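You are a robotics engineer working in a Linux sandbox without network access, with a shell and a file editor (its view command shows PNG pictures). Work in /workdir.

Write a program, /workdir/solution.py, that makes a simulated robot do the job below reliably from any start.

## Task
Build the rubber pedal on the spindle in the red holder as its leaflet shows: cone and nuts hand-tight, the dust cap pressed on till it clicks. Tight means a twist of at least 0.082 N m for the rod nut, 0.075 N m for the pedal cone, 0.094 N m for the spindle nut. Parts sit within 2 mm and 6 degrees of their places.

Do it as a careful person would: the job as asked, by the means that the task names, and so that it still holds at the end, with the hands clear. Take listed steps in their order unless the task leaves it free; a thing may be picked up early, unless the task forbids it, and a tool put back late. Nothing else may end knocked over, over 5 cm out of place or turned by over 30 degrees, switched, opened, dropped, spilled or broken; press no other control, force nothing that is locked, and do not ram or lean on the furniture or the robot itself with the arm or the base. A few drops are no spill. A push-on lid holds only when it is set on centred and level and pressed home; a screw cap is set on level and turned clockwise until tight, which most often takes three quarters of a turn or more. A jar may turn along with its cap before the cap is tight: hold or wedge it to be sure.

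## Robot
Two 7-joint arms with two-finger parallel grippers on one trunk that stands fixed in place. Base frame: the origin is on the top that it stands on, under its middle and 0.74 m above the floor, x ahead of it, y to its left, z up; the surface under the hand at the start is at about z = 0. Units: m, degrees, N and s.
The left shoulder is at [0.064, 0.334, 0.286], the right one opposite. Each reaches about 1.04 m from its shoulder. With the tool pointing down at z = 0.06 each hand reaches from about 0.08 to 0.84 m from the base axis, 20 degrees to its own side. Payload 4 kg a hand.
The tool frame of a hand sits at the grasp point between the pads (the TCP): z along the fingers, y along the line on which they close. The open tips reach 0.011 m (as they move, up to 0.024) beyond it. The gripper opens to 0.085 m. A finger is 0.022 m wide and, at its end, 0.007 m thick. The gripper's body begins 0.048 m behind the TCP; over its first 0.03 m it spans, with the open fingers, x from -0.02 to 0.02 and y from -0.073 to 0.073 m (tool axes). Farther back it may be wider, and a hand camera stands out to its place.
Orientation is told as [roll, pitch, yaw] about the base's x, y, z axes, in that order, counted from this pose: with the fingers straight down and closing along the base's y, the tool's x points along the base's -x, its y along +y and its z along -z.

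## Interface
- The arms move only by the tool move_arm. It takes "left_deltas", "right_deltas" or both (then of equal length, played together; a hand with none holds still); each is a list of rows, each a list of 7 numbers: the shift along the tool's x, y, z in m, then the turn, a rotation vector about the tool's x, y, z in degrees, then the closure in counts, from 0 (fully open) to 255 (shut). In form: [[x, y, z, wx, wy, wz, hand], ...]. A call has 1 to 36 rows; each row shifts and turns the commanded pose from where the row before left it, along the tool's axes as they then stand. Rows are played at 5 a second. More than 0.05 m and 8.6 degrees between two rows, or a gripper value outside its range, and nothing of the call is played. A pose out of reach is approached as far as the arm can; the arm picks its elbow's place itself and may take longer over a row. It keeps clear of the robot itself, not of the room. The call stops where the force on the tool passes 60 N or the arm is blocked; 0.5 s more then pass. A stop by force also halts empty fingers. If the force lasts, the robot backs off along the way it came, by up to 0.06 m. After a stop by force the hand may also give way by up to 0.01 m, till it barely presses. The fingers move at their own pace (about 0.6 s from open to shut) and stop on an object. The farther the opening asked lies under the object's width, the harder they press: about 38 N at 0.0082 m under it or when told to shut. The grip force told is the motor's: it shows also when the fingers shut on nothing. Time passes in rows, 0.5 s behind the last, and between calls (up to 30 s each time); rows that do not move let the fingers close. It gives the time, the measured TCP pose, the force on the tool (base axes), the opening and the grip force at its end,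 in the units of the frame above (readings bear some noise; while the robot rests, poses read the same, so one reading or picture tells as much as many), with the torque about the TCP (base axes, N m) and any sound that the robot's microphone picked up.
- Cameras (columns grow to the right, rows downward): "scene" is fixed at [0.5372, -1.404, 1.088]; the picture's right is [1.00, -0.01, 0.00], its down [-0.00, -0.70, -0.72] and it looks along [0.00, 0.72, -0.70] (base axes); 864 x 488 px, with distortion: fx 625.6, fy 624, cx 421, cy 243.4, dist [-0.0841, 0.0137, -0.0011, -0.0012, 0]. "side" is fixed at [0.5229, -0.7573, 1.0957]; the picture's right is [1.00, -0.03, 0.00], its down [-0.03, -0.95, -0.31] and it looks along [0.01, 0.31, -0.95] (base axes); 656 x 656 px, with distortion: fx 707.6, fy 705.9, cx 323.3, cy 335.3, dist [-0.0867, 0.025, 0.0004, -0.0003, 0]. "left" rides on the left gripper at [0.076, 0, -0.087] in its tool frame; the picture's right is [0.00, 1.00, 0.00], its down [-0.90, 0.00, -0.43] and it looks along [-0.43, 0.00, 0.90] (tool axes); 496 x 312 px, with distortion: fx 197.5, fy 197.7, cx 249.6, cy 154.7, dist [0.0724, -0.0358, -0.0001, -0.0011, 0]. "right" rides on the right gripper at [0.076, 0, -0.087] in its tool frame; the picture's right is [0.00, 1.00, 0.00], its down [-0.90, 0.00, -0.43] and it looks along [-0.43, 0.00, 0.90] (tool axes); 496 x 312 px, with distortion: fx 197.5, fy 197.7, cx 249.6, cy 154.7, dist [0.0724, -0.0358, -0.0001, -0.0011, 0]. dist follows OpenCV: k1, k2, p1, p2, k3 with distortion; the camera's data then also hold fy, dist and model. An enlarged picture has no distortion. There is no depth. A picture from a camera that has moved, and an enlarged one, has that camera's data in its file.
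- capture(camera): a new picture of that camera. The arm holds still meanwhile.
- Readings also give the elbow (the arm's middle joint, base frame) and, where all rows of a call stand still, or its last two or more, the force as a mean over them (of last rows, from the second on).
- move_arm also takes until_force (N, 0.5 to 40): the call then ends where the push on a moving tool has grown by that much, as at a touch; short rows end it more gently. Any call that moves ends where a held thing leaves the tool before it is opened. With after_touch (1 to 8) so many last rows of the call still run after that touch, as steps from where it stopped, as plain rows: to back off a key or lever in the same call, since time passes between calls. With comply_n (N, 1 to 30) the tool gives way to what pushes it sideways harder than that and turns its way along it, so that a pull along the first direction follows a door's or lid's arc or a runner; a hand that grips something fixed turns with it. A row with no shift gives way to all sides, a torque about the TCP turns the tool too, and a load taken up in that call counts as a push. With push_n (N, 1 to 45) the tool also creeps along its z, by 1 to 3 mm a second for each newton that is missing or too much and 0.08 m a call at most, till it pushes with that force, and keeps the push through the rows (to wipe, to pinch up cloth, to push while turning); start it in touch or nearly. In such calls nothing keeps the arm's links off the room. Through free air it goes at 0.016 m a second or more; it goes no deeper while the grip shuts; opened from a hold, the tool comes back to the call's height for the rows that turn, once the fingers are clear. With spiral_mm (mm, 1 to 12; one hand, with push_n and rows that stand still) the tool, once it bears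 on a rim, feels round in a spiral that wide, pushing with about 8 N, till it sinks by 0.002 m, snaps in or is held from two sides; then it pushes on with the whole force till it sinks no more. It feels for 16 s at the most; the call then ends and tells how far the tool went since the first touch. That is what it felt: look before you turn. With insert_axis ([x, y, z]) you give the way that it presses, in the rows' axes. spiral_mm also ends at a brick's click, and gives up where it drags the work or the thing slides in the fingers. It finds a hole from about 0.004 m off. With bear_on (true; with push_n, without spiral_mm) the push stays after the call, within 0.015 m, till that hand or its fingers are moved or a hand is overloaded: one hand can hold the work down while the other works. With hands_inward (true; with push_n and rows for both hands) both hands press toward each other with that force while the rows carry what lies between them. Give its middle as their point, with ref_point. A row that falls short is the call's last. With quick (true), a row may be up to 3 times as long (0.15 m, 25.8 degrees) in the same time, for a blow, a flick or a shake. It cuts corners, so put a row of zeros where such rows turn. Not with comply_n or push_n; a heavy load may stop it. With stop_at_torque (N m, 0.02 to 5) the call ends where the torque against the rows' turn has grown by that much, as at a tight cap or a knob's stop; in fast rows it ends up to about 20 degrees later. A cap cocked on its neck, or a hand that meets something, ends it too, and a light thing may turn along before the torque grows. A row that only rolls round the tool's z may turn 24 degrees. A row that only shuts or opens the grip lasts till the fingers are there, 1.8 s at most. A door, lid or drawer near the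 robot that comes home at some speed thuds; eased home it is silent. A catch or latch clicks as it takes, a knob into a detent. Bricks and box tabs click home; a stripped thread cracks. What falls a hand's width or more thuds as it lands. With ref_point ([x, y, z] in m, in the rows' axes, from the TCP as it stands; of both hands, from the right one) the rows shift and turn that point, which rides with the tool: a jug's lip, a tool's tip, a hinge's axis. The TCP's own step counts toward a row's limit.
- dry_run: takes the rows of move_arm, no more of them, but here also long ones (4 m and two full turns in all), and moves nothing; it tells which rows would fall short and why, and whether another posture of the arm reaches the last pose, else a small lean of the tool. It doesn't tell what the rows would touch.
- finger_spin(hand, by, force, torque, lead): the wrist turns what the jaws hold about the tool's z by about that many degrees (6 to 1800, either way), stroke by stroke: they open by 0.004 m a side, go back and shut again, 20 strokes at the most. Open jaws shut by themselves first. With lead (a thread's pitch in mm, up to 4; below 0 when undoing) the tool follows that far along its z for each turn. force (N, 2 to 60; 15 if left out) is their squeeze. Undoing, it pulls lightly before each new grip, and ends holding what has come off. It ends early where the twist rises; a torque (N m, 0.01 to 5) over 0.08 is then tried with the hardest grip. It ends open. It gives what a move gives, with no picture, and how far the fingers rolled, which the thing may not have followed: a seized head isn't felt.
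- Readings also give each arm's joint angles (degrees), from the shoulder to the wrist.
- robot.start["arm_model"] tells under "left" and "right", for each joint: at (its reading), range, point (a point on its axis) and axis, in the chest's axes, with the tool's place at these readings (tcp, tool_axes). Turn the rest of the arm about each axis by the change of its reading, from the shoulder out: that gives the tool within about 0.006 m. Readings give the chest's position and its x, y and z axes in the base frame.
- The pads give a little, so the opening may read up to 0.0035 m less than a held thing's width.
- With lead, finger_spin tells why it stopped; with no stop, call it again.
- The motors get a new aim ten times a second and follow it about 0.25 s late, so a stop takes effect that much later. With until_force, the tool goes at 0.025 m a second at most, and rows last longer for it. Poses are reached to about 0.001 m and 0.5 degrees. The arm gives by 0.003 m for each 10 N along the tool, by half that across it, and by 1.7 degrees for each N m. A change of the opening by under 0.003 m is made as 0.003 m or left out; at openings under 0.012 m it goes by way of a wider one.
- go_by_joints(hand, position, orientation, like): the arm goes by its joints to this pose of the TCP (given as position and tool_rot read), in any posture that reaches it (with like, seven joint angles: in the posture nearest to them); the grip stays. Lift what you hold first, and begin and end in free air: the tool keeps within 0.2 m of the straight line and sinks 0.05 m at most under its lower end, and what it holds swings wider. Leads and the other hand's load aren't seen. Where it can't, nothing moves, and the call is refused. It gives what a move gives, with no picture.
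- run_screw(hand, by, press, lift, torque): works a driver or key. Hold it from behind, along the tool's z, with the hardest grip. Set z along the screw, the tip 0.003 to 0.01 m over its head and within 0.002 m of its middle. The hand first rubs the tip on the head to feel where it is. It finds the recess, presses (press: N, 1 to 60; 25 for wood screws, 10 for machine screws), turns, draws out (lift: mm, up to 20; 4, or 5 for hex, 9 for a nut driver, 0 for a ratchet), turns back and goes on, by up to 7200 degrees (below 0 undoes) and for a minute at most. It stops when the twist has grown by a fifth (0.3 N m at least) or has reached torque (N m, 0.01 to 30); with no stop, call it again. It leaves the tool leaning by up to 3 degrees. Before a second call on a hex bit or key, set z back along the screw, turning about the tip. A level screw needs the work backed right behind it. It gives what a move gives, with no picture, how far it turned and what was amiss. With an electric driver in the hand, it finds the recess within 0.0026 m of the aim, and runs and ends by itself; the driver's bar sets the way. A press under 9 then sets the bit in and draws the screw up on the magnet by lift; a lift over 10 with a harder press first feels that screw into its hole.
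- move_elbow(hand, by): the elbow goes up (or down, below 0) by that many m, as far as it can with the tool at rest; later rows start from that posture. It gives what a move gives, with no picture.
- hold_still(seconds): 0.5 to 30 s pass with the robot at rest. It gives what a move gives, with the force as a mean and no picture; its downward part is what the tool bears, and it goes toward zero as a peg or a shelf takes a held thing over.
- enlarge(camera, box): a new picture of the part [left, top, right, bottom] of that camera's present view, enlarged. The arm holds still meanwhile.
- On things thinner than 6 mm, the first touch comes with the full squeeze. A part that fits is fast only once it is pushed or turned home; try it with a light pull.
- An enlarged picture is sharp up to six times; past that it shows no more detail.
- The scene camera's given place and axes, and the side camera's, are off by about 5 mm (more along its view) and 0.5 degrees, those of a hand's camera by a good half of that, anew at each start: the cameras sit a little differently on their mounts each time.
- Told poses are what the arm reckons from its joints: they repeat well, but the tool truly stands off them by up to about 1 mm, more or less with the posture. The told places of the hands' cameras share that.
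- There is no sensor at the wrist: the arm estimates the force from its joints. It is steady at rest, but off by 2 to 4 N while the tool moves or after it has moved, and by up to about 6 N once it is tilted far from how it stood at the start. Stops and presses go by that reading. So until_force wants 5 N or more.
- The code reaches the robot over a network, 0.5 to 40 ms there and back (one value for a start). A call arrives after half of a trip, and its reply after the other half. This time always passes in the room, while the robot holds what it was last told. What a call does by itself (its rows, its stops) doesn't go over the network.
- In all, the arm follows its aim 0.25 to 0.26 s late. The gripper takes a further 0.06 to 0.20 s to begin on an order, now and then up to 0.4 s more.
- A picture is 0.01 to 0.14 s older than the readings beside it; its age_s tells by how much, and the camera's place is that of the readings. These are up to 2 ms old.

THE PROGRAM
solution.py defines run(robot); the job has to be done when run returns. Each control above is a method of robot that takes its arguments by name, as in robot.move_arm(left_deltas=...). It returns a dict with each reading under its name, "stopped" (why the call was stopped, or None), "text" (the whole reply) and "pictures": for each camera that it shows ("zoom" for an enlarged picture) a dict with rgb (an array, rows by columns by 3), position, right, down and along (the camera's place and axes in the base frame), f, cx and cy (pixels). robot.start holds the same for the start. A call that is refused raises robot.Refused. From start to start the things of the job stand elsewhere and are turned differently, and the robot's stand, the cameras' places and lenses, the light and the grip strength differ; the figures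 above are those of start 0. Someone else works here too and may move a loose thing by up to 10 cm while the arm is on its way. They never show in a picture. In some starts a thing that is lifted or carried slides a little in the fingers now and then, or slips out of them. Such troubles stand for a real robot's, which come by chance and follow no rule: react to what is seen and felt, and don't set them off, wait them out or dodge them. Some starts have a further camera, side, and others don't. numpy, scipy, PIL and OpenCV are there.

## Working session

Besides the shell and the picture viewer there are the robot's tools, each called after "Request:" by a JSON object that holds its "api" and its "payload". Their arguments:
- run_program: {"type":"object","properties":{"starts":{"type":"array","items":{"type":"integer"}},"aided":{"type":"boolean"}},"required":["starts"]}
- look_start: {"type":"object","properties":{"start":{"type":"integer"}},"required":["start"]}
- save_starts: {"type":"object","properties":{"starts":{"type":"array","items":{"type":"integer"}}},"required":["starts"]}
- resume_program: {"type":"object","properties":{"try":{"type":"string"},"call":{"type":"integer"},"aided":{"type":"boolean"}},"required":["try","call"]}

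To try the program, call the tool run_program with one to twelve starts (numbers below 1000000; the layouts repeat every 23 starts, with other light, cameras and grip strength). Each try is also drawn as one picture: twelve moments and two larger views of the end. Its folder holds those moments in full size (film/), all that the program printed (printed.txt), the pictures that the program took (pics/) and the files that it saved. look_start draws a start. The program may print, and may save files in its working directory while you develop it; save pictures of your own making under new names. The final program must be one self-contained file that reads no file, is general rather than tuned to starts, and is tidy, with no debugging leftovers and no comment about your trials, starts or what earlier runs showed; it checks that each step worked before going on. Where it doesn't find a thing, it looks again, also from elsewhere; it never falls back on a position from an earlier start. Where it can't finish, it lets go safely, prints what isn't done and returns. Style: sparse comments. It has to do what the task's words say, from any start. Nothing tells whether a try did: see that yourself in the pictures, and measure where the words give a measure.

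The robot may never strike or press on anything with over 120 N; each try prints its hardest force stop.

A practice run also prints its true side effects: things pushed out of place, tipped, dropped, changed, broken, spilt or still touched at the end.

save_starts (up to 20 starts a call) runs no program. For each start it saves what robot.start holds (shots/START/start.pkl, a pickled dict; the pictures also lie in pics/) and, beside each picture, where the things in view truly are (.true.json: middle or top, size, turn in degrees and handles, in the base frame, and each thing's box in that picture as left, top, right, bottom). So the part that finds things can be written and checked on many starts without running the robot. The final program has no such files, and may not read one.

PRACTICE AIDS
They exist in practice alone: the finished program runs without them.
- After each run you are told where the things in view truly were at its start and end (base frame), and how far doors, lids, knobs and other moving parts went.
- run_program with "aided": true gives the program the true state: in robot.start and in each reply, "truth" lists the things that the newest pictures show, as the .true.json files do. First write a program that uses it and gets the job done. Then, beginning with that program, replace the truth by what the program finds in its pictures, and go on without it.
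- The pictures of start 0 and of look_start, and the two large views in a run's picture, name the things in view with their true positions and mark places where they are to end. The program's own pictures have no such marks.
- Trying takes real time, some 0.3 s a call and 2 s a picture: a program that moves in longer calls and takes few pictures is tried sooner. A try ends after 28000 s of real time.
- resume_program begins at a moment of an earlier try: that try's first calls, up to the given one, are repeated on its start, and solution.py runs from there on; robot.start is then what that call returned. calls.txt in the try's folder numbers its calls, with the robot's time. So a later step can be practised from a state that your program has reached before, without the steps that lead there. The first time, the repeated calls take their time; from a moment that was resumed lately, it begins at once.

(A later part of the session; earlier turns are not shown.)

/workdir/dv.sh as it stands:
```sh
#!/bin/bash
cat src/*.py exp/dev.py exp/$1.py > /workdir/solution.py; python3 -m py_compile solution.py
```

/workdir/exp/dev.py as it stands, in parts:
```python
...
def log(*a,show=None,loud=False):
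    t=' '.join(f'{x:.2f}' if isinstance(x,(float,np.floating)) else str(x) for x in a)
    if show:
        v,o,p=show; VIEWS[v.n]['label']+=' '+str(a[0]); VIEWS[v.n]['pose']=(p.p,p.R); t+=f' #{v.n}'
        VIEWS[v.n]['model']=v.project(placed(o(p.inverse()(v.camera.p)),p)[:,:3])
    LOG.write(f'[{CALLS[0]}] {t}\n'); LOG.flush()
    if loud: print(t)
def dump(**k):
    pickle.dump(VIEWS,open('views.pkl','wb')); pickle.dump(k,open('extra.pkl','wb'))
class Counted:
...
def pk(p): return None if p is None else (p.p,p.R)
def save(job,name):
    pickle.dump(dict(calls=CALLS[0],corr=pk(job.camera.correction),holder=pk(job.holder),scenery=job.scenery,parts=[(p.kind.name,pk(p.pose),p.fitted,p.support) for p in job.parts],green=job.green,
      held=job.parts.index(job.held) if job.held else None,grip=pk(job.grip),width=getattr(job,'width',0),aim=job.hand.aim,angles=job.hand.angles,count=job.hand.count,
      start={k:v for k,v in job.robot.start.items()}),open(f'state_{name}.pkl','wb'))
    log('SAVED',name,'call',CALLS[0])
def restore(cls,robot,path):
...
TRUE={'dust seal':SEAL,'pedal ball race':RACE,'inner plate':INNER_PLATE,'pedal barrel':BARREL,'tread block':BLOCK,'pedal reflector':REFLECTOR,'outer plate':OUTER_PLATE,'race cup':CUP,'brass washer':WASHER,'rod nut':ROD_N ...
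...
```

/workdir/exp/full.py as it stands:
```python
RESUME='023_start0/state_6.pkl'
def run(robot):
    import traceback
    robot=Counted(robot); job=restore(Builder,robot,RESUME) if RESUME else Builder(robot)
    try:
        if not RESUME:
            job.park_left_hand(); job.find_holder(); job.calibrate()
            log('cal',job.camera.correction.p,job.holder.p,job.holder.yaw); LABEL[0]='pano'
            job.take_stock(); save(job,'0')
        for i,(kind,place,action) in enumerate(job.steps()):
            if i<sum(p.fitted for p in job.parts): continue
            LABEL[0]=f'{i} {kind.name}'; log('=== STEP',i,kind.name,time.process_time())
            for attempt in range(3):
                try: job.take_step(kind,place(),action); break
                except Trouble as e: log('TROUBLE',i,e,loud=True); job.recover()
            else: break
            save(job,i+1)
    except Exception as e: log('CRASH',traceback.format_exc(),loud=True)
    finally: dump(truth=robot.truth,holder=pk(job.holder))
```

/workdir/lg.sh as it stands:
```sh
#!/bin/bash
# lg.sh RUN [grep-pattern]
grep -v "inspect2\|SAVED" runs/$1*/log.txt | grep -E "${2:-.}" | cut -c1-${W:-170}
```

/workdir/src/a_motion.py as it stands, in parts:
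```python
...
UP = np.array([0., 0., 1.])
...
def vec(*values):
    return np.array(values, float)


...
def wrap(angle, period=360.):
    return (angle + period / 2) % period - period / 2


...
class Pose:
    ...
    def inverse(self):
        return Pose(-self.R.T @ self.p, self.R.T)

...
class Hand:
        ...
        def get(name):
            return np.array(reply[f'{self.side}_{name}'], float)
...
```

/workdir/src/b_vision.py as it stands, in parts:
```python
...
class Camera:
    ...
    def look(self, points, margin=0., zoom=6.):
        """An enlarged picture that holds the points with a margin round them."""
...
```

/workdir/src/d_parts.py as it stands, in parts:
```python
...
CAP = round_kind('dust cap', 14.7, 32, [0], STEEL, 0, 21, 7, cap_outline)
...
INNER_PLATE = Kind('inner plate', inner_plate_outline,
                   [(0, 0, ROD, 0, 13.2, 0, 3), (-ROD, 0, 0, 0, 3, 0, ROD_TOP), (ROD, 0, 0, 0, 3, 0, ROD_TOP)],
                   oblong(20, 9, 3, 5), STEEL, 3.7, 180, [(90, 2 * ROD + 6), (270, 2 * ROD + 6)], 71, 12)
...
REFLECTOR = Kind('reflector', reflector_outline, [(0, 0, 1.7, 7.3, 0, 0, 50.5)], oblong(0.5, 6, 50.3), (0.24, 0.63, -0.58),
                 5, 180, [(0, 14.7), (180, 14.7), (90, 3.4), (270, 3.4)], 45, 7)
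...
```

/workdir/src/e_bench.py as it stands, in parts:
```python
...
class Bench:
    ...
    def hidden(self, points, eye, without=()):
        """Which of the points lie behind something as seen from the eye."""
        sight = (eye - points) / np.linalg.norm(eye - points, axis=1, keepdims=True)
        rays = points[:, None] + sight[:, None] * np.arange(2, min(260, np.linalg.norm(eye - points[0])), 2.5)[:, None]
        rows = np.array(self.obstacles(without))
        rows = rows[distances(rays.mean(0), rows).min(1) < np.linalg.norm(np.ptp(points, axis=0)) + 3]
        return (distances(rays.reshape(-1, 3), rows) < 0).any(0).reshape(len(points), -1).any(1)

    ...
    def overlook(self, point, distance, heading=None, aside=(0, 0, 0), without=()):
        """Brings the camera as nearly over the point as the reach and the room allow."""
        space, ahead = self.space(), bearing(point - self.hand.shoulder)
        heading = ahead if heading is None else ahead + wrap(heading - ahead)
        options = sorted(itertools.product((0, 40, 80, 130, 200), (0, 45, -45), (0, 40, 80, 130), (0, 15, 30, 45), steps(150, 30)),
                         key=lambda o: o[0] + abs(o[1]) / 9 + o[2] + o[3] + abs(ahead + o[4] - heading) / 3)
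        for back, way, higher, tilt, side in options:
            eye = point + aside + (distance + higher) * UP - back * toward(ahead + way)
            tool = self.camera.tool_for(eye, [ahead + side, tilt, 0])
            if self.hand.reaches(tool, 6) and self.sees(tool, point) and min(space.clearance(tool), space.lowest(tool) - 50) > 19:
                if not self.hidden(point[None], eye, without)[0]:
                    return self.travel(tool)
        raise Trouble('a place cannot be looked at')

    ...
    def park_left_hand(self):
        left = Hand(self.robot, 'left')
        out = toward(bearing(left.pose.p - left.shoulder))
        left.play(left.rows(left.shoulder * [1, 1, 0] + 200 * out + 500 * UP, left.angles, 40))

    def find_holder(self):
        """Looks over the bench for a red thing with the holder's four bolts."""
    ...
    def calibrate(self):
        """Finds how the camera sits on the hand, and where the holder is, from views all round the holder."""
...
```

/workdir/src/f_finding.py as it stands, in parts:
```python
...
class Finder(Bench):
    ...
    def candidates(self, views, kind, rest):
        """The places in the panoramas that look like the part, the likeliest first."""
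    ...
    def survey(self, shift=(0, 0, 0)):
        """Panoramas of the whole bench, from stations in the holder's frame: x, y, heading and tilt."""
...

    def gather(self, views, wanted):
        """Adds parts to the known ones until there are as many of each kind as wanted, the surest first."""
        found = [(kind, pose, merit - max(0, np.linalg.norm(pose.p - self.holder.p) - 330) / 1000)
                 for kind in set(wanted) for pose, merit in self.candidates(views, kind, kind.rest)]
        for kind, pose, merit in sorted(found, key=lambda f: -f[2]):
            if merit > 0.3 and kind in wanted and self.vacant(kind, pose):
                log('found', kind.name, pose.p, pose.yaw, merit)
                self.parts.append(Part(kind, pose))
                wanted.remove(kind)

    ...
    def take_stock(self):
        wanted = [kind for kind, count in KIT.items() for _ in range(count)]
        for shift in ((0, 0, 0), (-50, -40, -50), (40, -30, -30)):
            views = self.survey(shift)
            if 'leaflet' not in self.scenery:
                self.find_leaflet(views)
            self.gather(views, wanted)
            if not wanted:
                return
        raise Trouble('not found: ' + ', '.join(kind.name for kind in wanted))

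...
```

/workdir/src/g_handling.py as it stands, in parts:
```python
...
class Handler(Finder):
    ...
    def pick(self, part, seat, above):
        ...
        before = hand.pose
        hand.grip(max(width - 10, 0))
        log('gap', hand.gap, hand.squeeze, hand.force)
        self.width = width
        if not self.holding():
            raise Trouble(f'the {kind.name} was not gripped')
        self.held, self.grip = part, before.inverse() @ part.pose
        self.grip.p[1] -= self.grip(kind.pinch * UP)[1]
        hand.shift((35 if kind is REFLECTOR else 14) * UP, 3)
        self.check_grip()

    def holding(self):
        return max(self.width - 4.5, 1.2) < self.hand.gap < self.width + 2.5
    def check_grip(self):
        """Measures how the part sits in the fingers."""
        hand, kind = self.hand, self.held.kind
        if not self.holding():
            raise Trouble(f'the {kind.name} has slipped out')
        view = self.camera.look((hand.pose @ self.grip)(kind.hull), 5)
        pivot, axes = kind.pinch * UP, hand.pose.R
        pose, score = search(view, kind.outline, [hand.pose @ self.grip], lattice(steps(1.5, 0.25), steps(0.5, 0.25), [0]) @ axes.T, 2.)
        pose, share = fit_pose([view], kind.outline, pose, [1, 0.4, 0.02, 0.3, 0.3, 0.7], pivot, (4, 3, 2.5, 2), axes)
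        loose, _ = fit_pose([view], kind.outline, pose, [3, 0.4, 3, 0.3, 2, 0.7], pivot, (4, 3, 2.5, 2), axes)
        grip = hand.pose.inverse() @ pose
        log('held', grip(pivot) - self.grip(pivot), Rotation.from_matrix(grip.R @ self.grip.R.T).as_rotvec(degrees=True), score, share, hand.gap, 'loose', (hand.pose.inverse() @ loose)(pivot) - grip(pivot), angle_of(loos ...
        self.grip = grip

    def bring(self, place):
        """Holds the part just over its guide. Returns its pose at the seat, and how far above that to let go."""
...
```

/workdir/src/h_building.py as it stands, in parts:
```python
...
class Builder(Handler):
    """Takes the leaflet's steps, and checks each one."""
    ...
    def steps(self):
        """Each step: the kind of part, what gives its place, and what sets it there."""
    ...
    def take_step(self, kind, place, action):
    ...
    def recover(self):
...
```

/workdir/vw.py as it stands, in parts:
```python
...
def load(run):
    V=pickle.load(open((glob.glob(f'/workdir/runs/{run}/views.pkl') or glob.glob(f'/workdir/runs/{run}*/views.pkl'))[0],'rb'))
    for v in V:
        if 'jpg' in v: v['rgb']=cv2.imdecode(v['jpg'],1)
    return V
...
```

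```bash
cd /workdir && W=200 ./lg.sh 024
```

```text
[257] === STEP 6 reflector 0.56
[259] sight reflector [ 747.94 -331.09    4.64] 135.23 0.58 0.78 #0
[259] grip reflector 40.25 [-44.77  -0.    -0.  ] 14.70 room 21.43
[262] hover [-0.03  0.61  0.  ] 0.59 #1
[262] both [ 748.16 -330.73    5.16] 134.11 0.76
[266] at [-0.34  0.31  0.24]
[267] gap 14.70 29.90 [-0.7 -1.4  1.4]
[269] held [ 0.46 -0.1   0.  ] [-0.   -0.2  -0.12] 0.89 0.77 14.70 loose [-0.58 -0.03  0.78] 0.25 #2
[269] seat [-44.89  -0.    -0.3 ] 15
[271] target [-0.4   0.44  0.04] -0.94 0.69 #3
[273] held [-0.25  0.09 -0.  ] [ 0.04  0.28 -0.09] 0.80 0.69 14.70 loose [-0.19 -0.    0.23] 0.16 #4
[277] settled [ 0.04  0.06 -0.07]
[278] sink 105 -> [ 26.52 -26.99 104.73] [-0.4  0.7 -0.3] None
[280] sink 99 -> [ 25.   -25.47  98.53] [ 0.2 -0.6 -0.3] None
[282] sink 71 -> [ 25.72 -26.19  71.13] [-1.5 -0.7 -0.2] None
[289] inspect reflector [-0.03  0.07  0.56] 0.45 0.86 #5
[289] === STEP 7 reflector 1.16
[291] sight reflector [ 783.08 -366.08    4.64] 132.97 0.66 0.36 #7
[291] grip reflector 41.28 [-47.03   5.    -0.  ] 14.70 room 21.43
[294] hover [-0.14 -0.48 -0.01] 0.72 #8
[294] both [ 782.85 -366.49    4.42] 133.93 0.73
[296] at [-0.65 -0.34  1.1 ]
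[297] gap 14.70 30.30 [ 0.7 -0.2 -0.4]
[299] held [ 0.42 -0.29  0.  ] [-0.04  0.04 -0.01] 0.87 0.73 14.70 loose [-0.51  0.    0.71] 0.18 #9
[299] seat [-44.92   4.86  -0.06] 15
[301] target [-0.19 -0.27  0.01] -0.60 0.65 #10
[303] held [ 0.26 -0.14  0.  ] [-0.02 -0.36 -0.07] 0.89 0.69 14.70 loose [-0.54  0.05  0.73] 0.14 #11
[308] settled [-0.21  0.08  0.24]
[309] sink 105 -> [-27.52  27.77 104.94] [-0.5 -1.3 -0.7] None
[311] sink 99 -> [-26.32  26.67  98.54] [ 0.  -0.5 -0.5] None
[313] sink 71 -> [-27.5   27.    71.24] [ 0.7 -1.1  0.2] None
[320] inspect reflector [-0.43  0.43  0.44] 1.47 0.87 #12
[320] === STEP 8 outer plate 1.81
[322] sight outer plate [ 862.31 -455.     11.55] 134.46 1.00 0.99 #14
[322] grip outer plate 34.18 [-45.54  25.     0.  ] 26.40 room 5.46
[325] hover [ 0.38 -0.23  0.  ] 1.00 #15
[325] both [ 862.43 -455.05   11.01] 134.39 0.98
[328] at [ 0.09 -0.04  0.17]
[329] gap 26.50 34.50 [0.5 1.1 0.6]
[331] held [ 0.48 -0.29 -0.  ] [ 0.02 -0.1  -0.13] 0.94 0.95 26.50 loose [ 0.35 -0.01 -0.53] 0.40 #16
[331] seat [-45.08  25.4    0.14] 0
[333] target [-0.07  0.11 -0.07] -0.64 0.77 #17
[335] held [-0.14 -0.22 -0.  ] [ 0.   -0.06 -0.01] 0.83 0.92 26.50 loose [ 0.49  0.01 -0.74] 0.75 #18
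[340] settled [-0.67  0.15  0.22]
[341] sink 127 -> [ -0.35   0.   126.82] [ 0.4 -1.  -0.8] None
[347] sink 115.00 -> [ -0.26   0.92 115.44] [-1.2  0.5 -0.5] None
[348] sink 111 -> [  0.17   0.89 111.35] [-1.4  0.4  0. ] None
[349] sink 105 -> [  0.34   1.12 106.34] [-1.7  0.5  2.1] None
[357] inspect outer plate [0.67 0.02 0.3 ] 0.26 0.91 #19
[357] === STEP 9 rod nut 2.58
[359] sight rod nut [ 487.88 -534.99   -0.37] 62.68 0.77 0.86 #21
[359] grip rod nut 6.11 [-27.32  -0.    -0.  ] 11.70 room 25.00
[362] hover [-0.02  0.33  0.01] 0.65 #22
[362] both [ 487.85 -535.02   -0.27] 62.73 0.67
[365] at [ 0.12  0.13 -0.07]
[366] gap 12.00 29.00 [-1.3 -0.2 -0.7]
[368] held [-0.29 -0.1  -0.  ] [0.   0.01 0.06] 0.88 0.51 12.00 loose [-0.73  0.12  1.19] 1.16 #23
[368] seat [-15.39   0.09  -0.1 ] 0
[370] target [-0.33 -0.17 -0.01] 0.00 0.68 #24
[372] held [0.71 0.07 0.  ] [-0.02 -0.01  0.03] 0.77 0.62 12.00 loose [-0.94  0.03  1.16] 0.91 #25
[373] settled [0.04 0.3  0.3 ]
[374] sink 115.00 -> [ 20.43 -20.18 116.4 ] [-0.8 -0.7  3.6] None
[375] sink 114.00 -> [ 21.03 -20.48 116.3 ] [-0.9 -1.1  6.5] None
[382] spin 720.00 5 None [0.23 0.89 3.78] [-180.05   -0.5     0.4 ] 19.20
[384] spin 720.00 5 None [ 0.63 -0.61  2.28] [-180.55   -0.1     0.1 ] 19.20
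[386] spin 720.00 5 None [ 0.33 -0.31  0.88] [-180.25   -0.2    -0.4 ] 19.20
[388] spin 22.00 2 the twist at the wrist rose to the torque asked for [ 0.83 -0.71  1.18] [-32.15   0.2    0.4 ] 19.20
[390] spin 32.00 2 the twist at the wrist rose to the torque asked for [ 1.03 -1.61  0.28] [18.95 -0.3   0.1 ] 21.30
[397] inspect rod nut [ 1.32  0.13 -0.14] 21.09 0.74 #26
[397] === STEP 10 rod nut 3.51
[399] sight rod nut [ 841.27 -503.8    -0.37] -24.08 0.73 0.99 #28
[399] grip rod nut 28.14 [-54.08  20.    -0.  ] 11.70 room 6.86
[402] hover [0.46 0.04 0.  ] 0.69 #29
[402] both [ 841.26 -503.81   -0.67] -22.67 0.74
[404] at [ 0.39  0.16 -0.38]
[405] gap 12.00 35.60 [-0.4  0.   1.5]
[407] held [ 0.09 -0.42 -0.  ] [-0.01 -0.02 -0.06] 0.87 0.65 12.00 loose [ 0.27  0.04 -0.35] 0.71 #30
[407] seat [-15.22  20.02  -0.07] 0
[409] target [ 0.45 -1.22 -0.01] 0.00 0.80 #31
[411] held [0.44 0.39 0.  ] [ 0.01 -0.03 -0.09] 0.71 0.65 12.00 loose [-0.41 -0.04  0.51] 0.71 #32
[415] settled [ 0.04 -0.04 -0.52]
[416] sink 115.00 -> [-20.25  20.02 115.98] [-0.6 -0.1  3. ] None
[417] sink 114.00 -> [-20.25  20.22 115.98] [-1.7  0.1  6.3] None
[427] spin 720.00 5 None [-0.22  2.05  2.68] [-180.58   -0.5    -0.4 ] 19.20
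[429] spin 720.00 5 None [-1.12  1.75  2.68] [-180.18    0.6    -0.2 ] 19.20
[431] spin 720.00 5 None [-0.72  0.75  0.38] [-180.08   -0.7    -0.8 ] 19.20
[433] spin 31.00 2 the twist at the wrist rose to the torque asked for [-0.92  0.85 -0.42] [23.62 -0.6  -0.3 ] 19.20
[435] spin 44.00 2 the twist at the wrist rose to the torque asked for [-0.12 -0.05  0.08] [-48.98  -0.2   -0.  ] 21.30
[442] inspect rod nut [-0.97  0.19  0.49] 12.46 0.65 #33
[442] === STEP 11 race cup 4.38
[444] sight race cup [ 702.61 -356.56   -0.21] -30.38 0.97 0.65 #35
[444] grip race cup 49.76 [-120.38   10.     -0.  ] 25.20 room 2.04
[447] hover [ 0.32 -0.15  0.01] 0.85 #36
[447] both [ 702.61 -356.57    0.33] -30.38 0.67
[453] at [ 0.18 -0.34 -0.93]
[454] gap 26.00 33.80 [-1.2  0.1  0.4]
[456] held [ 0.35 -0.38  0.  ] [0.03 0.01 0.02] 0.50 0.44 26.00 loose [-0.47 -0.1   0.59] 0.16 #37
[456] seat [-15.02   9.89  -0.03] 0
[458] target [-0.05  0.03 -0.02] 0.00 1.00 #38
[460] held [ 0.73 -0.02  0.  ] [-0.01  0.06 -0.01] 0.72 0.76 26.00 loose [0.02 0.   0.01] 0.68 #39
[465] settled [ 0.04 -0.    0.18]
[466] sink 133.50 -> [ -0.     0.23 133.28] [-0.5  0.2 -0.6] None
[467] sink 110.98 -> [  0.1   0.1 112. ] [3.8 0.9 0.1] None
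[468] STOPPED move_arm stopped in row 8 (right hand): the force on the tool changed by as much as was asked; the commanded pose now lies on the row's line, as far along as the tool got
[468] sink 104.98 -> [  0.6   0.1 110.2] [4.1 1.1 0.7] stopped in row 8 (right hand): the force on the tool changed by as much as was asked; the commanded pose now lies on the row's line, as far along
[470] sink 104.98 -> [  0.95   0.09 109.  ] [0.6 0.3 8.6] None
[477] inspect race cup [ 0.72 -0.55 -0.06] 0.00 0.57 #40
[477] === STEP 12 ball race 6.47
[479] sight ball race [ 471.91 -382.76   18.58] 14.66 0.70 0.39 #42
[479] grip ball race 29.22 [-0.34  5.   -0.  ] 20.60 room 8.15
[482] hover [ 0.15  0.05 -0.08] 0.60 #43
[482] both [ 471.91 -382.74   18.17] 14.66 0.68
[486] at [ 0.37  0.27 -0.72]
[487] gap 21.30 33.90 [0.2 0.5 1. ]
[489] held [ 0.02 -0.14  0.  ] [0.01 0.03 0.  ] 0.67 0.61 21.30 loose [-0.11  0.    0.17] 0.03 #44
[489] seat [-0.18  4.87 -0.01] 9
[491] target [ 0.01 -0.04 -0.01] 0.00 0.84 #45
[493] held [-0.07 -0.15  0.  ] [0.01 0.03 0.  ] 0.69 0.65 21.30 loose [-0.03  0.    0.03] 0.14 #46
[496] settled [0.21 0.18 0.03]
[497] sink 133.50 -> [ -0.68   0.25 134.03] [ 1.6 -0.3  0.1] None
[498] sink 125.69 -> [ -0.48   0.35 125.23] [1.7 0.4 0.3] None
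[499] sink 121.69 -> [ -0.38   0.35 122.03] [1.2 0.4 1.1] None
[506] inspect ball race [ 0.18 -0.23 -0.46] 0.00 0.66 #47
[506] === STEP 13 cone 8.02
[508] sight cone [ 835.77 -632.2    -0.44] 44.62 1.00 0.95 #49
[508] grip cone 16.86 [-15.38  20.    -0.  ] 18.80 room 25.00
[511] hover [ 0.18  0.04 -0.05] 0.85 #50
[511] both [ 835.8  -632.16   -0.92] 44.62 0.91
[513] at [-0.18 -0.27 -0.12]
[514] gap 18.70 28.60 [-0.5  0.3 -0.6]
[516] held [-0.43 -0.04  0.  ] [-0.    0.   -0.01] 0.68 0.42 18.70 loose [-0.99 -0.09  1.46] 0.99 #51
[516] seat [-0.05 19.9  -0.29] 0
[518] target [-0.11 -0.16 -0.01] 0.00 0.86 #52
[520] held [ 0.18 -0.2   0.  ] [-0.01  0.01 -0.02] 0.64 0.40 18.70 loose [-1.18 -0.06  1.71] 1.08 #53
[525] settled [ 0.33 -0.6   0.27]
[526] sink 133.50 -> [ -0.08  -0.06 133.27] [ 1.2  0.8 -1.3] None
[527] sink 121.50 -> [ -0.18  -0.07 121.47] [1.3 1.7 0.4] None
[528] STOPPED move_arm stopped in row 6 (right hand): the force on the tool changed by as much as was asked; the commanded pose now lies on the row's line, as far along as the tool got
[528] sink 115.50 -> [ -0.38   0.23 116.77] [ 1.2  1.6 -0.2] stopped in row 6 (right hand): the force on the tool changed by as much as was asked; the commanded pose now lies on the row's line, as far
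[539] spin 720.00 5 None [-0.68 -0.18  2.5 ] [-180.16   -0.1     0.2 ] 28.80
[541] spin 346.00 4 the twist at the wrist rose to the torque asked for [-0.18  0.82 -1.6 ] [-125.26   -0.1    -0.4 ] 28.50
[543] spin 2.00 2 the twist at the wrist rose to the torque asked for [-0.38  0.22  0.7 ] [-10.56  -0.1   -0.1 ] 28.80
[550] inspect cone [ 0.08  0.35 -0.39] -0.00 0.74 #54
[550] === STEP 14 brass washer 8.70
[550] TROUBLE 14 a place cannot be looked at
[553] TROUBLE 14 a place cannot be looked at
[556] TROUBLE 14 a place cannot be looked at
```

```bash
cd /workdir && ./py - <<'E'
from tmp.sub import sub
sub('src/e_bench.py',"if not self.hidden(point[None], eye, without)[0]:","if not self.hidden(point[None] + 5 * UP, eye, without)[0]:")
E
grep "SAVED 14" runs/024_start0/log.txt; sed -i "1s/.*/RESUME='024_start0\/state_14.pkl'/" exp/full.py && ./dv.sh full && sed -n 548,552p runs/024_start0/calls.txt | cut -c1-200; head -3 runs/024_start0/calls.txt
```

```text
[550] SAVED 14 call 550
548 1272.0 s enlarge
549 1274.6 s move_arm
550 1274.6 s enlarge
551 1276.7 s hold_still
552 1277.4 s move_arm
1 2.5 s move_arm
2 7.8 s move_arm
3 7.9 s enlarge
```

Request:
{"api": "resume_program", "payload": {"try": "024_start0", "call": 550, "aided": true}}

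```text
start 0: the program ran to its end; ended at 1601 s after 109 calls; force stops 0; side effects: none; picture: runs/025_start0/film.png
truly, at the start (base frame, m): dust seal middle [0.404, -0.333, 0.021], turned -36.0 degrees; pedal ball race middle [0.438, -0.358, 0.021], turned -36.0 degrees; inner plate middle [0.521, -0.26, 0.043], turned -55.0 degrees; pedal barrel middle [0.567, -0.233, 0.033], turned -3.0 degrees; tread block middle [0.587, -0.174, 0.033], turned 4.0 degrees; tread block middle [0.635, -0.262, 0.033], turned 73.0 degrees; pedal reflector middle [0.748, -0.331, 0.031], turned -46.0 degrees; pedal reflector middle [0.783, -0.366, 0.031], turned -46.0 degrees; outer plate middle [0.863, -0.455, 0.014], turned -45.0 degrees; race cup middle [0.703, -0.356, 0.005], turned -46.0 degrees; pedal ball race middle [0.472, -0.382, 0.021], turned -36.0 degrees; brass washer middle [0.506, -0.407, 0.02], turned -36.0 degrees; rod nut middle [0.488, -0.534, 0.004], turned 63.0 degrees; rod nut middle [0.842, -0.503, 0.004], turned 98.0 degrees; pedal cone middle [0.836, -0.632, 0.007], turned -120.0 degrees; spindle nut middle [0.74, -0.51, 0.004], turned -163.0 degrees
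truly, at the end (base frame, m): inner plate middle [0.657, -0.389, 0.077], turned -45.0 degrees; pedal barrel middle [0.658, -0.389, 0.074], turned -31.0 degrees; tread block middle [0.679, -0.41, 0.074], turned -45.0 degrees; tread block middle [0.636, -0.368, 0.074], turned 137.0 degrees; pedal reflector middle [0.684, -0.415, 0.081], turned -45.0 degrees; pedal reflector middle [0.631, -0.364, 0.081], turned -43.0 degrees; outer plate middle [0.658, -0.389, 0.108], turned -45.0 degrees; race cup middle [0.658, -0.389, 0.112], turned 58.0 degrees; pedal ball race middle [0.658, -0.389, 0.114], turned -40.0 degrees; brass washer middle [0.658, -0.389, 0.129], turned -22.0 degrees; rod nut middle [0.678, -0.41, 0.114], turned 35.0 degrees; rod nut middle [0.637, -0.369, 0.114], turned 88.0 degrees; pedal cone middle [0.658, -0.389, 0.121], turned -105.0 degrees; spindle nut middle [0.658, -0.389, 0.133], turned -178.0 degrees; pedal dust cap middle [0.658, -0.389, 0.128], turned 106.0 degrees; short peg board middle [0.455, -0.37, 0.012], turned -36.0 degrees
```

```bash
cd /workdir && W=200 ./lg.sh 025
```

```text
[550] === STEP 14 brass washer 1.23
[552] sight brass washer [ 506.09 -407.19   18.57] -0.37 1.00 0.94 #0
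[552] grip brass washer 6.31 [-15.37  -0.     0.  ] 17.40 room 9.05
[555] hover [ 0.52 -0.08 -0.12] 0.97 #1
[555] both [ 506.12 -407.13   17.54] -0.37 0.99
[557] at [ 0.51  0.04 -0.24]
[558] gap 18.00 34.30 [0.3 0.6 1.1]
[560] held [-0.34 -0.39  0.  ] [ 0.02  0.01 -0.  ] 0.86 0.76 18.00 loose [ 0.6   0.1  -0.82] 0.40 #2
[560] seat [-0.15 -0.01  0.18] 0
[562] target [-0.07  0.12 -0.03] 0.00 1.00 #3
[564] held [-0.05 -0.04 -0.  ] [ 0.02 -0.11  0.  ] 0.96 0.78 18.00 loose [ 0.39  0.04 -0.52] 0.16 #4
[569] settled [-0.43  0.18  0.21]
[570] sink 133.50 -> [ -0.04   0.4  133.72] [-1.2 -0.8  0.3] None
[571] sink 126.17 -> [ -0.4    0.4  129.01] [-1.3 -0.7  4.2] None
[578] inspect brass washer [ 0.18  0.07 -0.36] 0.00 0.71 #5
[578] === STEP 15 spindle nut 1.95
[580] sight spindle nut [ 740.1  -509.92   -0.31] 76.83 1.00 0.92 #7
[580] grip spindle nut 5.81 [-13.17   5.    -0.  ] 13 room 25.00
[583] hover [ 0.05  0.06 -0.05] 0.82 #8
[583] both [ 740.11 -509.89   -0.44] 76.59 0.90
[588] at [0.07 0.26 0.43]
[589] gap 12.70 34.30 [ 2.1 -0.8 -0.1]
[591] held [0.2  0.08 0.  ] [-0.    0.01  0.  ] 0.76 0.43 12.70 loose [-0.72 -0.02  1.07] 1.82 #9
[591] seat [-14.81   4.89   0.3 ] 0
[593] target [-0.06  0.24 -0.01] 0.00 0.84 #10
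[595] held [-0.   -0.47  0.  ] [-0.    0.01 -0.  ] 0.59 0.43 12.70 loose [-0.72 -0.03  1.13] 0.99 #11
[600] settled [ 0.37 -0.35 -0.46]
[601] sink 134.80 -> [ -0.09   0.69 135.44] [-0.7 -0.9  2.7] None
[602] sink 133.80 -> [ -0.09   0.69 135.44] [-1.4 -0.9  4.9] None
[613] spin 720.00 5 None [0.77 0.63 3.28] [-179.76    0.8    -0.3 ] 20.00
[615] spin 720.00 5 None [0.27 0.33 1.58] [-179.66    0.5    -0.4 ] 20.00
[617] spin 681.00 6 the twist at the wrist rose to the torque asked for [-0.03  0.23 -0.02] [-147.96    1.1    -0.6 ] 20.50
[619] spin 2.00 2 the twist at the wrist rose to the torque asked for [-0.13  0.03 -0.02] [-12.56  -0.2    0.2 ] 21.30
[626] inspect spindle nut [-0.09 -0.05 -0.36] -12.65 0.68 #12
[626] === STEP 16 dust cap 2.84
[628] sight dust cap [ 589.43 -309.57   -0.33] -0.37 1.00 1.00 #14
[628] grip dust cap 0.50 [-0.37  0.   -0.  ] 29.40 room 12.14
[631] hover [ 0.22 -0.01 -0.16] 0.97 #15
[631] both [ 589.45 -309.57   -0.79] -0.37 0.99
[632] at [-0.05  0.34 -0.1 ]
[633] gap 29.50 33.30 [-0.6  0.4 -0.3]
[635] held [-0.18 -0.06 -0.  ] [ 0.03 -0.09 -0.  ] 0.68 0.77 29.50 loose [ 0.21  0.02 -0.26] 0.11 #16
[635] seat [ 0.15 -0.11 -0.23] 0
[637] target [-0.05 -0.04 -0.  ] 0.00 1.00 #17
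[639] held [-0.09  0.1  -0.  ] [ 0.02 -0.11 -0.  ] 0.68 0.73 29.50 loose [ 0.13  0.   -0.18] 0.02 #18
[644] settled [-0.37 -0.51  0.78]
[645] sink 123 -> [ -0.13  -0.25 121.88] [ 0.9  0.1 -0.2] None
[646] sink 113 -> [ -0.03  -0.35 113.28] [0.2 0.6 0.4] None
[647] sink 111 -> [  0.17  -0.25 112.68] [-0.2  0.5  2.7] None
[652] HEARD snap
[652] STOPPED move_arm stopped in row 25 (right hand): the force on the tool changed by as much as was asked; the commanded pose now lies on the row's line, as far along as the tool got
[652] press [-0.9 -0.2  2.4] [ 0.16 -0.4  -8.15] snap
[659] inspect dust cap [ 0.06 -0.48  0.44] 0.00 0.95 #19
```

View /workdir/runs/025_start0/film.png

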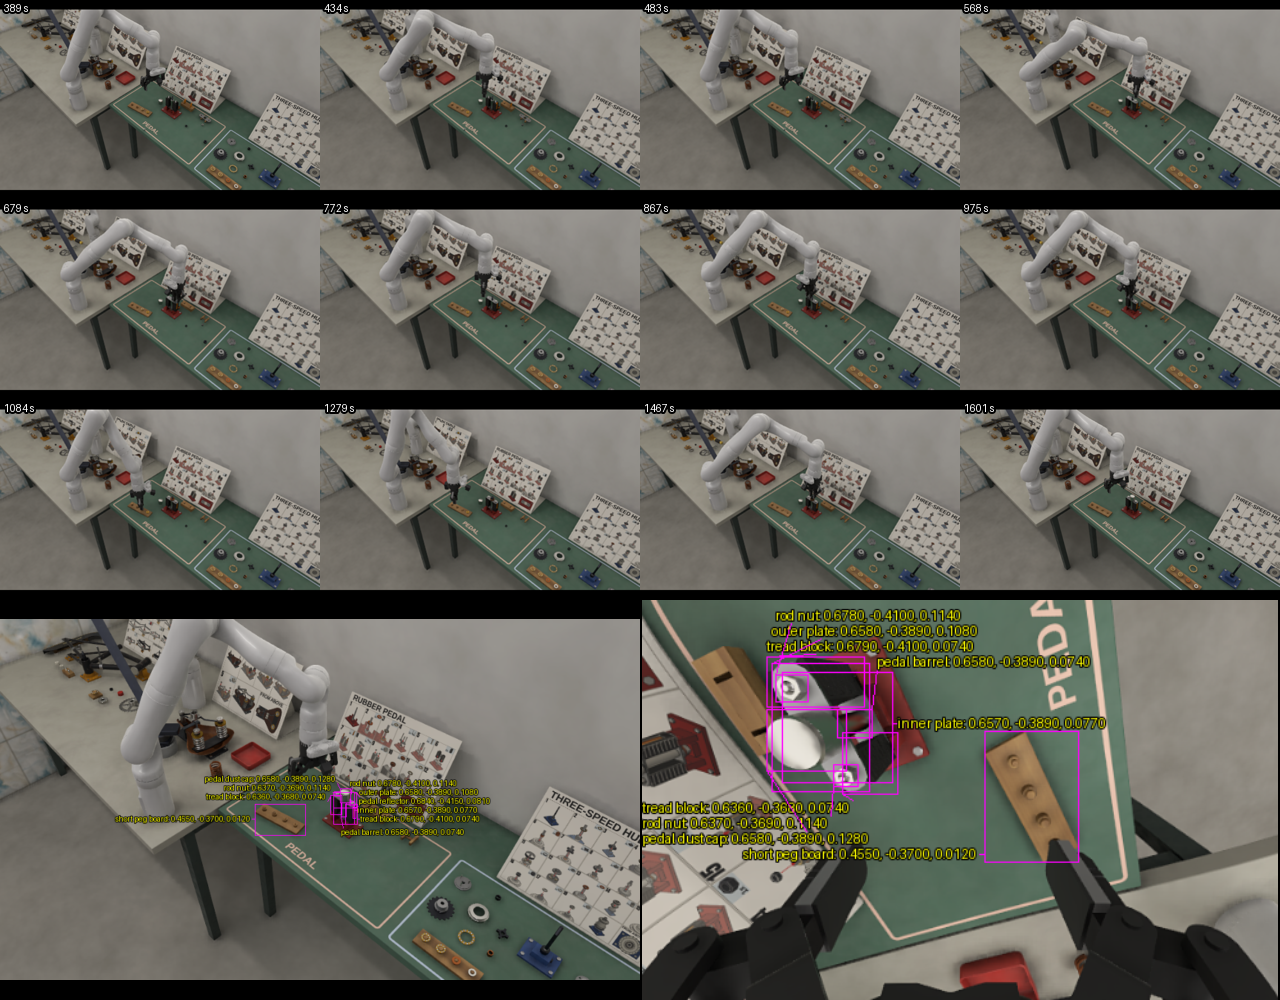

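```bash
cd /workdir && for r in 023 024 025; do ls -l --time-style=full-iso runs/${r}_start0 | awk '{print $7,$9}' | sort | sed -n '2p;$p'; done; ls -l --time-style=full-iso solution.py
```

```text
00:00:00.000000000 calls.txt
11:42:04.779174264 film
00:00:00.000000000 calls.txt
12:25:10.387268766 film
00:00:00.000000000 calls.txt
13:04:02.979354020 film
-rw-r--r-- 1 agent agent 73883 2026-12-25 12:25:54.806248716 +0000 solution.py
```

```bash
cd /workdir && for r in runs/02[0-2]_* runs/019_*; do echo $r $(stat -c %y $r/film | cut -c12-19) $(tail -1 $r/calls.txt); done; ls -l --time-style=full-iso exp/*.py tmp/*.py | awk '{print $7,$9}' | sort | tail -22; nproc; awk '{split($0,a," "); d=$2-p; p=$2; t[$4]+=d; n[$4]++} END{for(k in t) print k,n[k],t[k]}' runs/025_start0/calls.txt
```

```text
runs/020_start0 11:02:41 665 1527.8 s move_arm
runs/021_start0 11:08:43 80 48.8 s enlarge
runs/021_start2 11:08:44 79 48.8 s enlarge
runs/022_start1 11:16:14 77 47.2 s enlarge
runs/022_start11 11:15:01 77 45.9 s enlarge
runs/022_start15 11:15:46 78 48.4 s enlarge
runs/022_start18 11:15:50 79 51.1 s enlarge
runs/022_start2 11:15:50 79 50.9 s enlarge
runs/022_start3 11:15:00 77 46.0 s enlarge
runs/022_start4 11:15:09 80 51.2 s enlarge
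runs/022_start5 11:16:16 79 50.8 s enlarge
runs/022_start6 11:15:08 79 52.0 s enlarge
runs/022_start8 11:15:47 80 53.9 s enlarge
runs/019_start0 10:54:06 670 1483.5 s move_arm
09:30:29.987933494 exp/e10.py
09:47:00.774921928 tmp/t4.py
09:49:05.654926493 tmp/t20.py
09:49:33.362927505 exp/e11.py
10:15:01.714425437 tmp/t21.py
10:15:38.214984699 exp/e12.py
10:54:43.087350116 exp/e13.py
11:03:15.031089114 tmp/t22.py
11:05:10.083093319 tmp/t23.py
11:06:00.744339354 exp/off.py
11:09:27.311102720 tmp/t24.py
11:11:04.563106275 tmp/t25.py
11:11:34.075124096 exp/e14.py
11:17:01.923119336 tmp/sv.py
11:17:01.927119336 tmp/t26.py
11:18:50.423123302 tmp/t27.py
11:22:03.669732539 tmp/t28.py
11:27:43.004692863 exp/dev.py
11:27:43.077745579 tmp/t29.py
11:43:47.867178032 tmp/t30.py
11:44:24.203179360 tmp/sub.py
12:25:54.802356766 exp/full.py
2
finger_spin 17 594
move_arm 458 993.7
move_elbow 5 10.4
enlarge 179 3
```

```bash
cd /workdir && ls runs/025_start0/pics | sed 's/[0-9]*_//' | sort | uniq -c; ./py - <<'E'
from tmp.sub import sub
sub('src/g_handling.py',"""        hand.shift((35 if kind is REFLECTOR else 14) * UP, 3)
""","""        self.check_grip()
        hand.shift((35 if kind is REFLECTOR else 14) * UP, 3)
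""")
sub('src/g_handling.py',"view = self.camera.look((hand.pose @ self.grip)(kind.hull), 5)","view = self.camera.look((hand.pose @ self.grip)(kind.hull), 8)")
sub('src/g_handling.py',"""        self.grip = grip

""","""        log('true', true_offset(self, pose))
        self.grip = grip

""")
sub('src/f_finding.py',"""    def gather(self, views, wanted):""","""    def gather(self, views, wanted, fallen=False):""")
sub('src/f_finding.py',"for kind in set(wanted) for pose, merit in self.candidates(views, kind, kind.rest)]","for kind in set(wanted) for rest in {kind.rest, kind.rest * (not fallen)} for pose, merit in self.candidates(views, kind, rest)]")
sub('src/f_finding.py',"""        self.gather(views, wanted)
        for shift in ((0, 0, 0), (-50, -40, -50)):
            if wanted:
                self.gather(self.survey(shift), wanted)""","""        self.gather(views, wanted, True)
        for shift in ((0, 0, 0), (-50, -40, -50)):
            if wanted:
                self.gather(self.survey(shift), wanted, True)""")
open('exp/dev.py','a').write('''TRUE['pedal dust cap']=CAP
def true_offset(job,pose):
    k=job.held.kind; mid=pose([0,0,k.height/2 if k is not INNER_PLATE else 39.3])
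    c=[t for t in job.robot.__dict__.get('seen',[]) if TRUE.get(t['name']) is k]
    if not c: return None
    t=min(c,key=lambda t:np.linalg.norm(1000*np.array(t['centre'])-mid))
    return f"{job.hand.pose.R.T@(1000*np.array(t['centre'])-mid)} tilt {t['tilt']} dyaw {wrap(t['yaw']-pose.yaw,k.period or 1):.1f}"
WORLD={}
def world(job,name=None):
    if 'truth' not in job.robot.start: return
    c=job.robot.start['pictures']['scene']; d=np.c_[c['right'],c['down'],c['along']].T@(vec(640,-380,0)-1000*np.array(c['position']))
    u=d[:2]/d[2]*c['f']+[c['cx'],c['cy']]; h=430/d[2]*c['f']
    o=job.robot.r.enlarge(camera='scene',box=[float(x) for x in (u[0]-h,u[1]-h*.7,u[0]+h,u[1]+h*.6)]); CALLS[0]+=1
    if name: cv2.imwrite(f'snap_{name}.png',o['pictures']['zoom']['rgb'][...,::-1])
    if not WORLD:
        for t in job.robot.start['truth']: WORLD.setdefault(t['name'],[]).append(1000*np.array(t['centre']))
    for t in o.get('truth',[]):
        p=1000*np.array(t['centre']); old=WORLD.setdefault(t['name'],[])
        if min([np.linalg.norm(p-q) for q in old],default=9)>2:
            old.append(p); log('  WORLD',t['name'],p.round(1),'holder',job.holder.inverse()(p).round(1),'yaw',t['yaw'],'tilt',t['tilt'])
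''')
E
cat > exp/full.py <<'E'
RESUME=None
def run(robot):
    import traceback
    robot=Counted(robot); job=restore(Builder,robot,RESUME) if RESUME else Builder(robot)
    try:
        if not RESUME:
            job.park_left_hand(); job.find_holder(); job.calibrate()
            log('cal',job.camera.correction.p,job.holder.p,job.holder.yaw); LABEL[0]='pano'
            job.take_stock(); world(job); save(job,'0')
        for i,(kind,place,action) in enumerate(job.steps()):
            if i<sum(p.fitted for p in job.parts): continue
            LABEL[0]=f'{i} {kind.name}'; log('=== STEP',i,kind.name,time.process_time())
            for attempt in range(3):
                try: job.take_step(kind,place(),action); break
                except Trouble as e: log('TROUBLE',i,str(e)[:110],loud=True); world(job,f'{i}_{attempt}'); job.recover()
            else: break
            world(job); save(job,i+1)
        else: print('ALL DONE')
    except Exception as e: log('CRASH',traceback.format_exc()); print('CRASH',repr(e)[:100])
    finally: dump(truth=robot.truth,holder=pk(job.holder))
E
./dv.sh full; python3 - <<'E'
import json
print(json.load(open('/workdir/shots/1/pics/000_scene.true.json'))['things'][2])
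E
```

```text
     22 zoom.json
     22 zoom.png
{'name': 'inner plate', 'centre': [0.554, -0.396, 0.043], 'size': [0.084, 0.026, 0.087], 'yaw': -134.0, 'tilt': 0, 'foot_top_z': [0.0, 0.087], 'box': [438, 275, 490, 325]}
```

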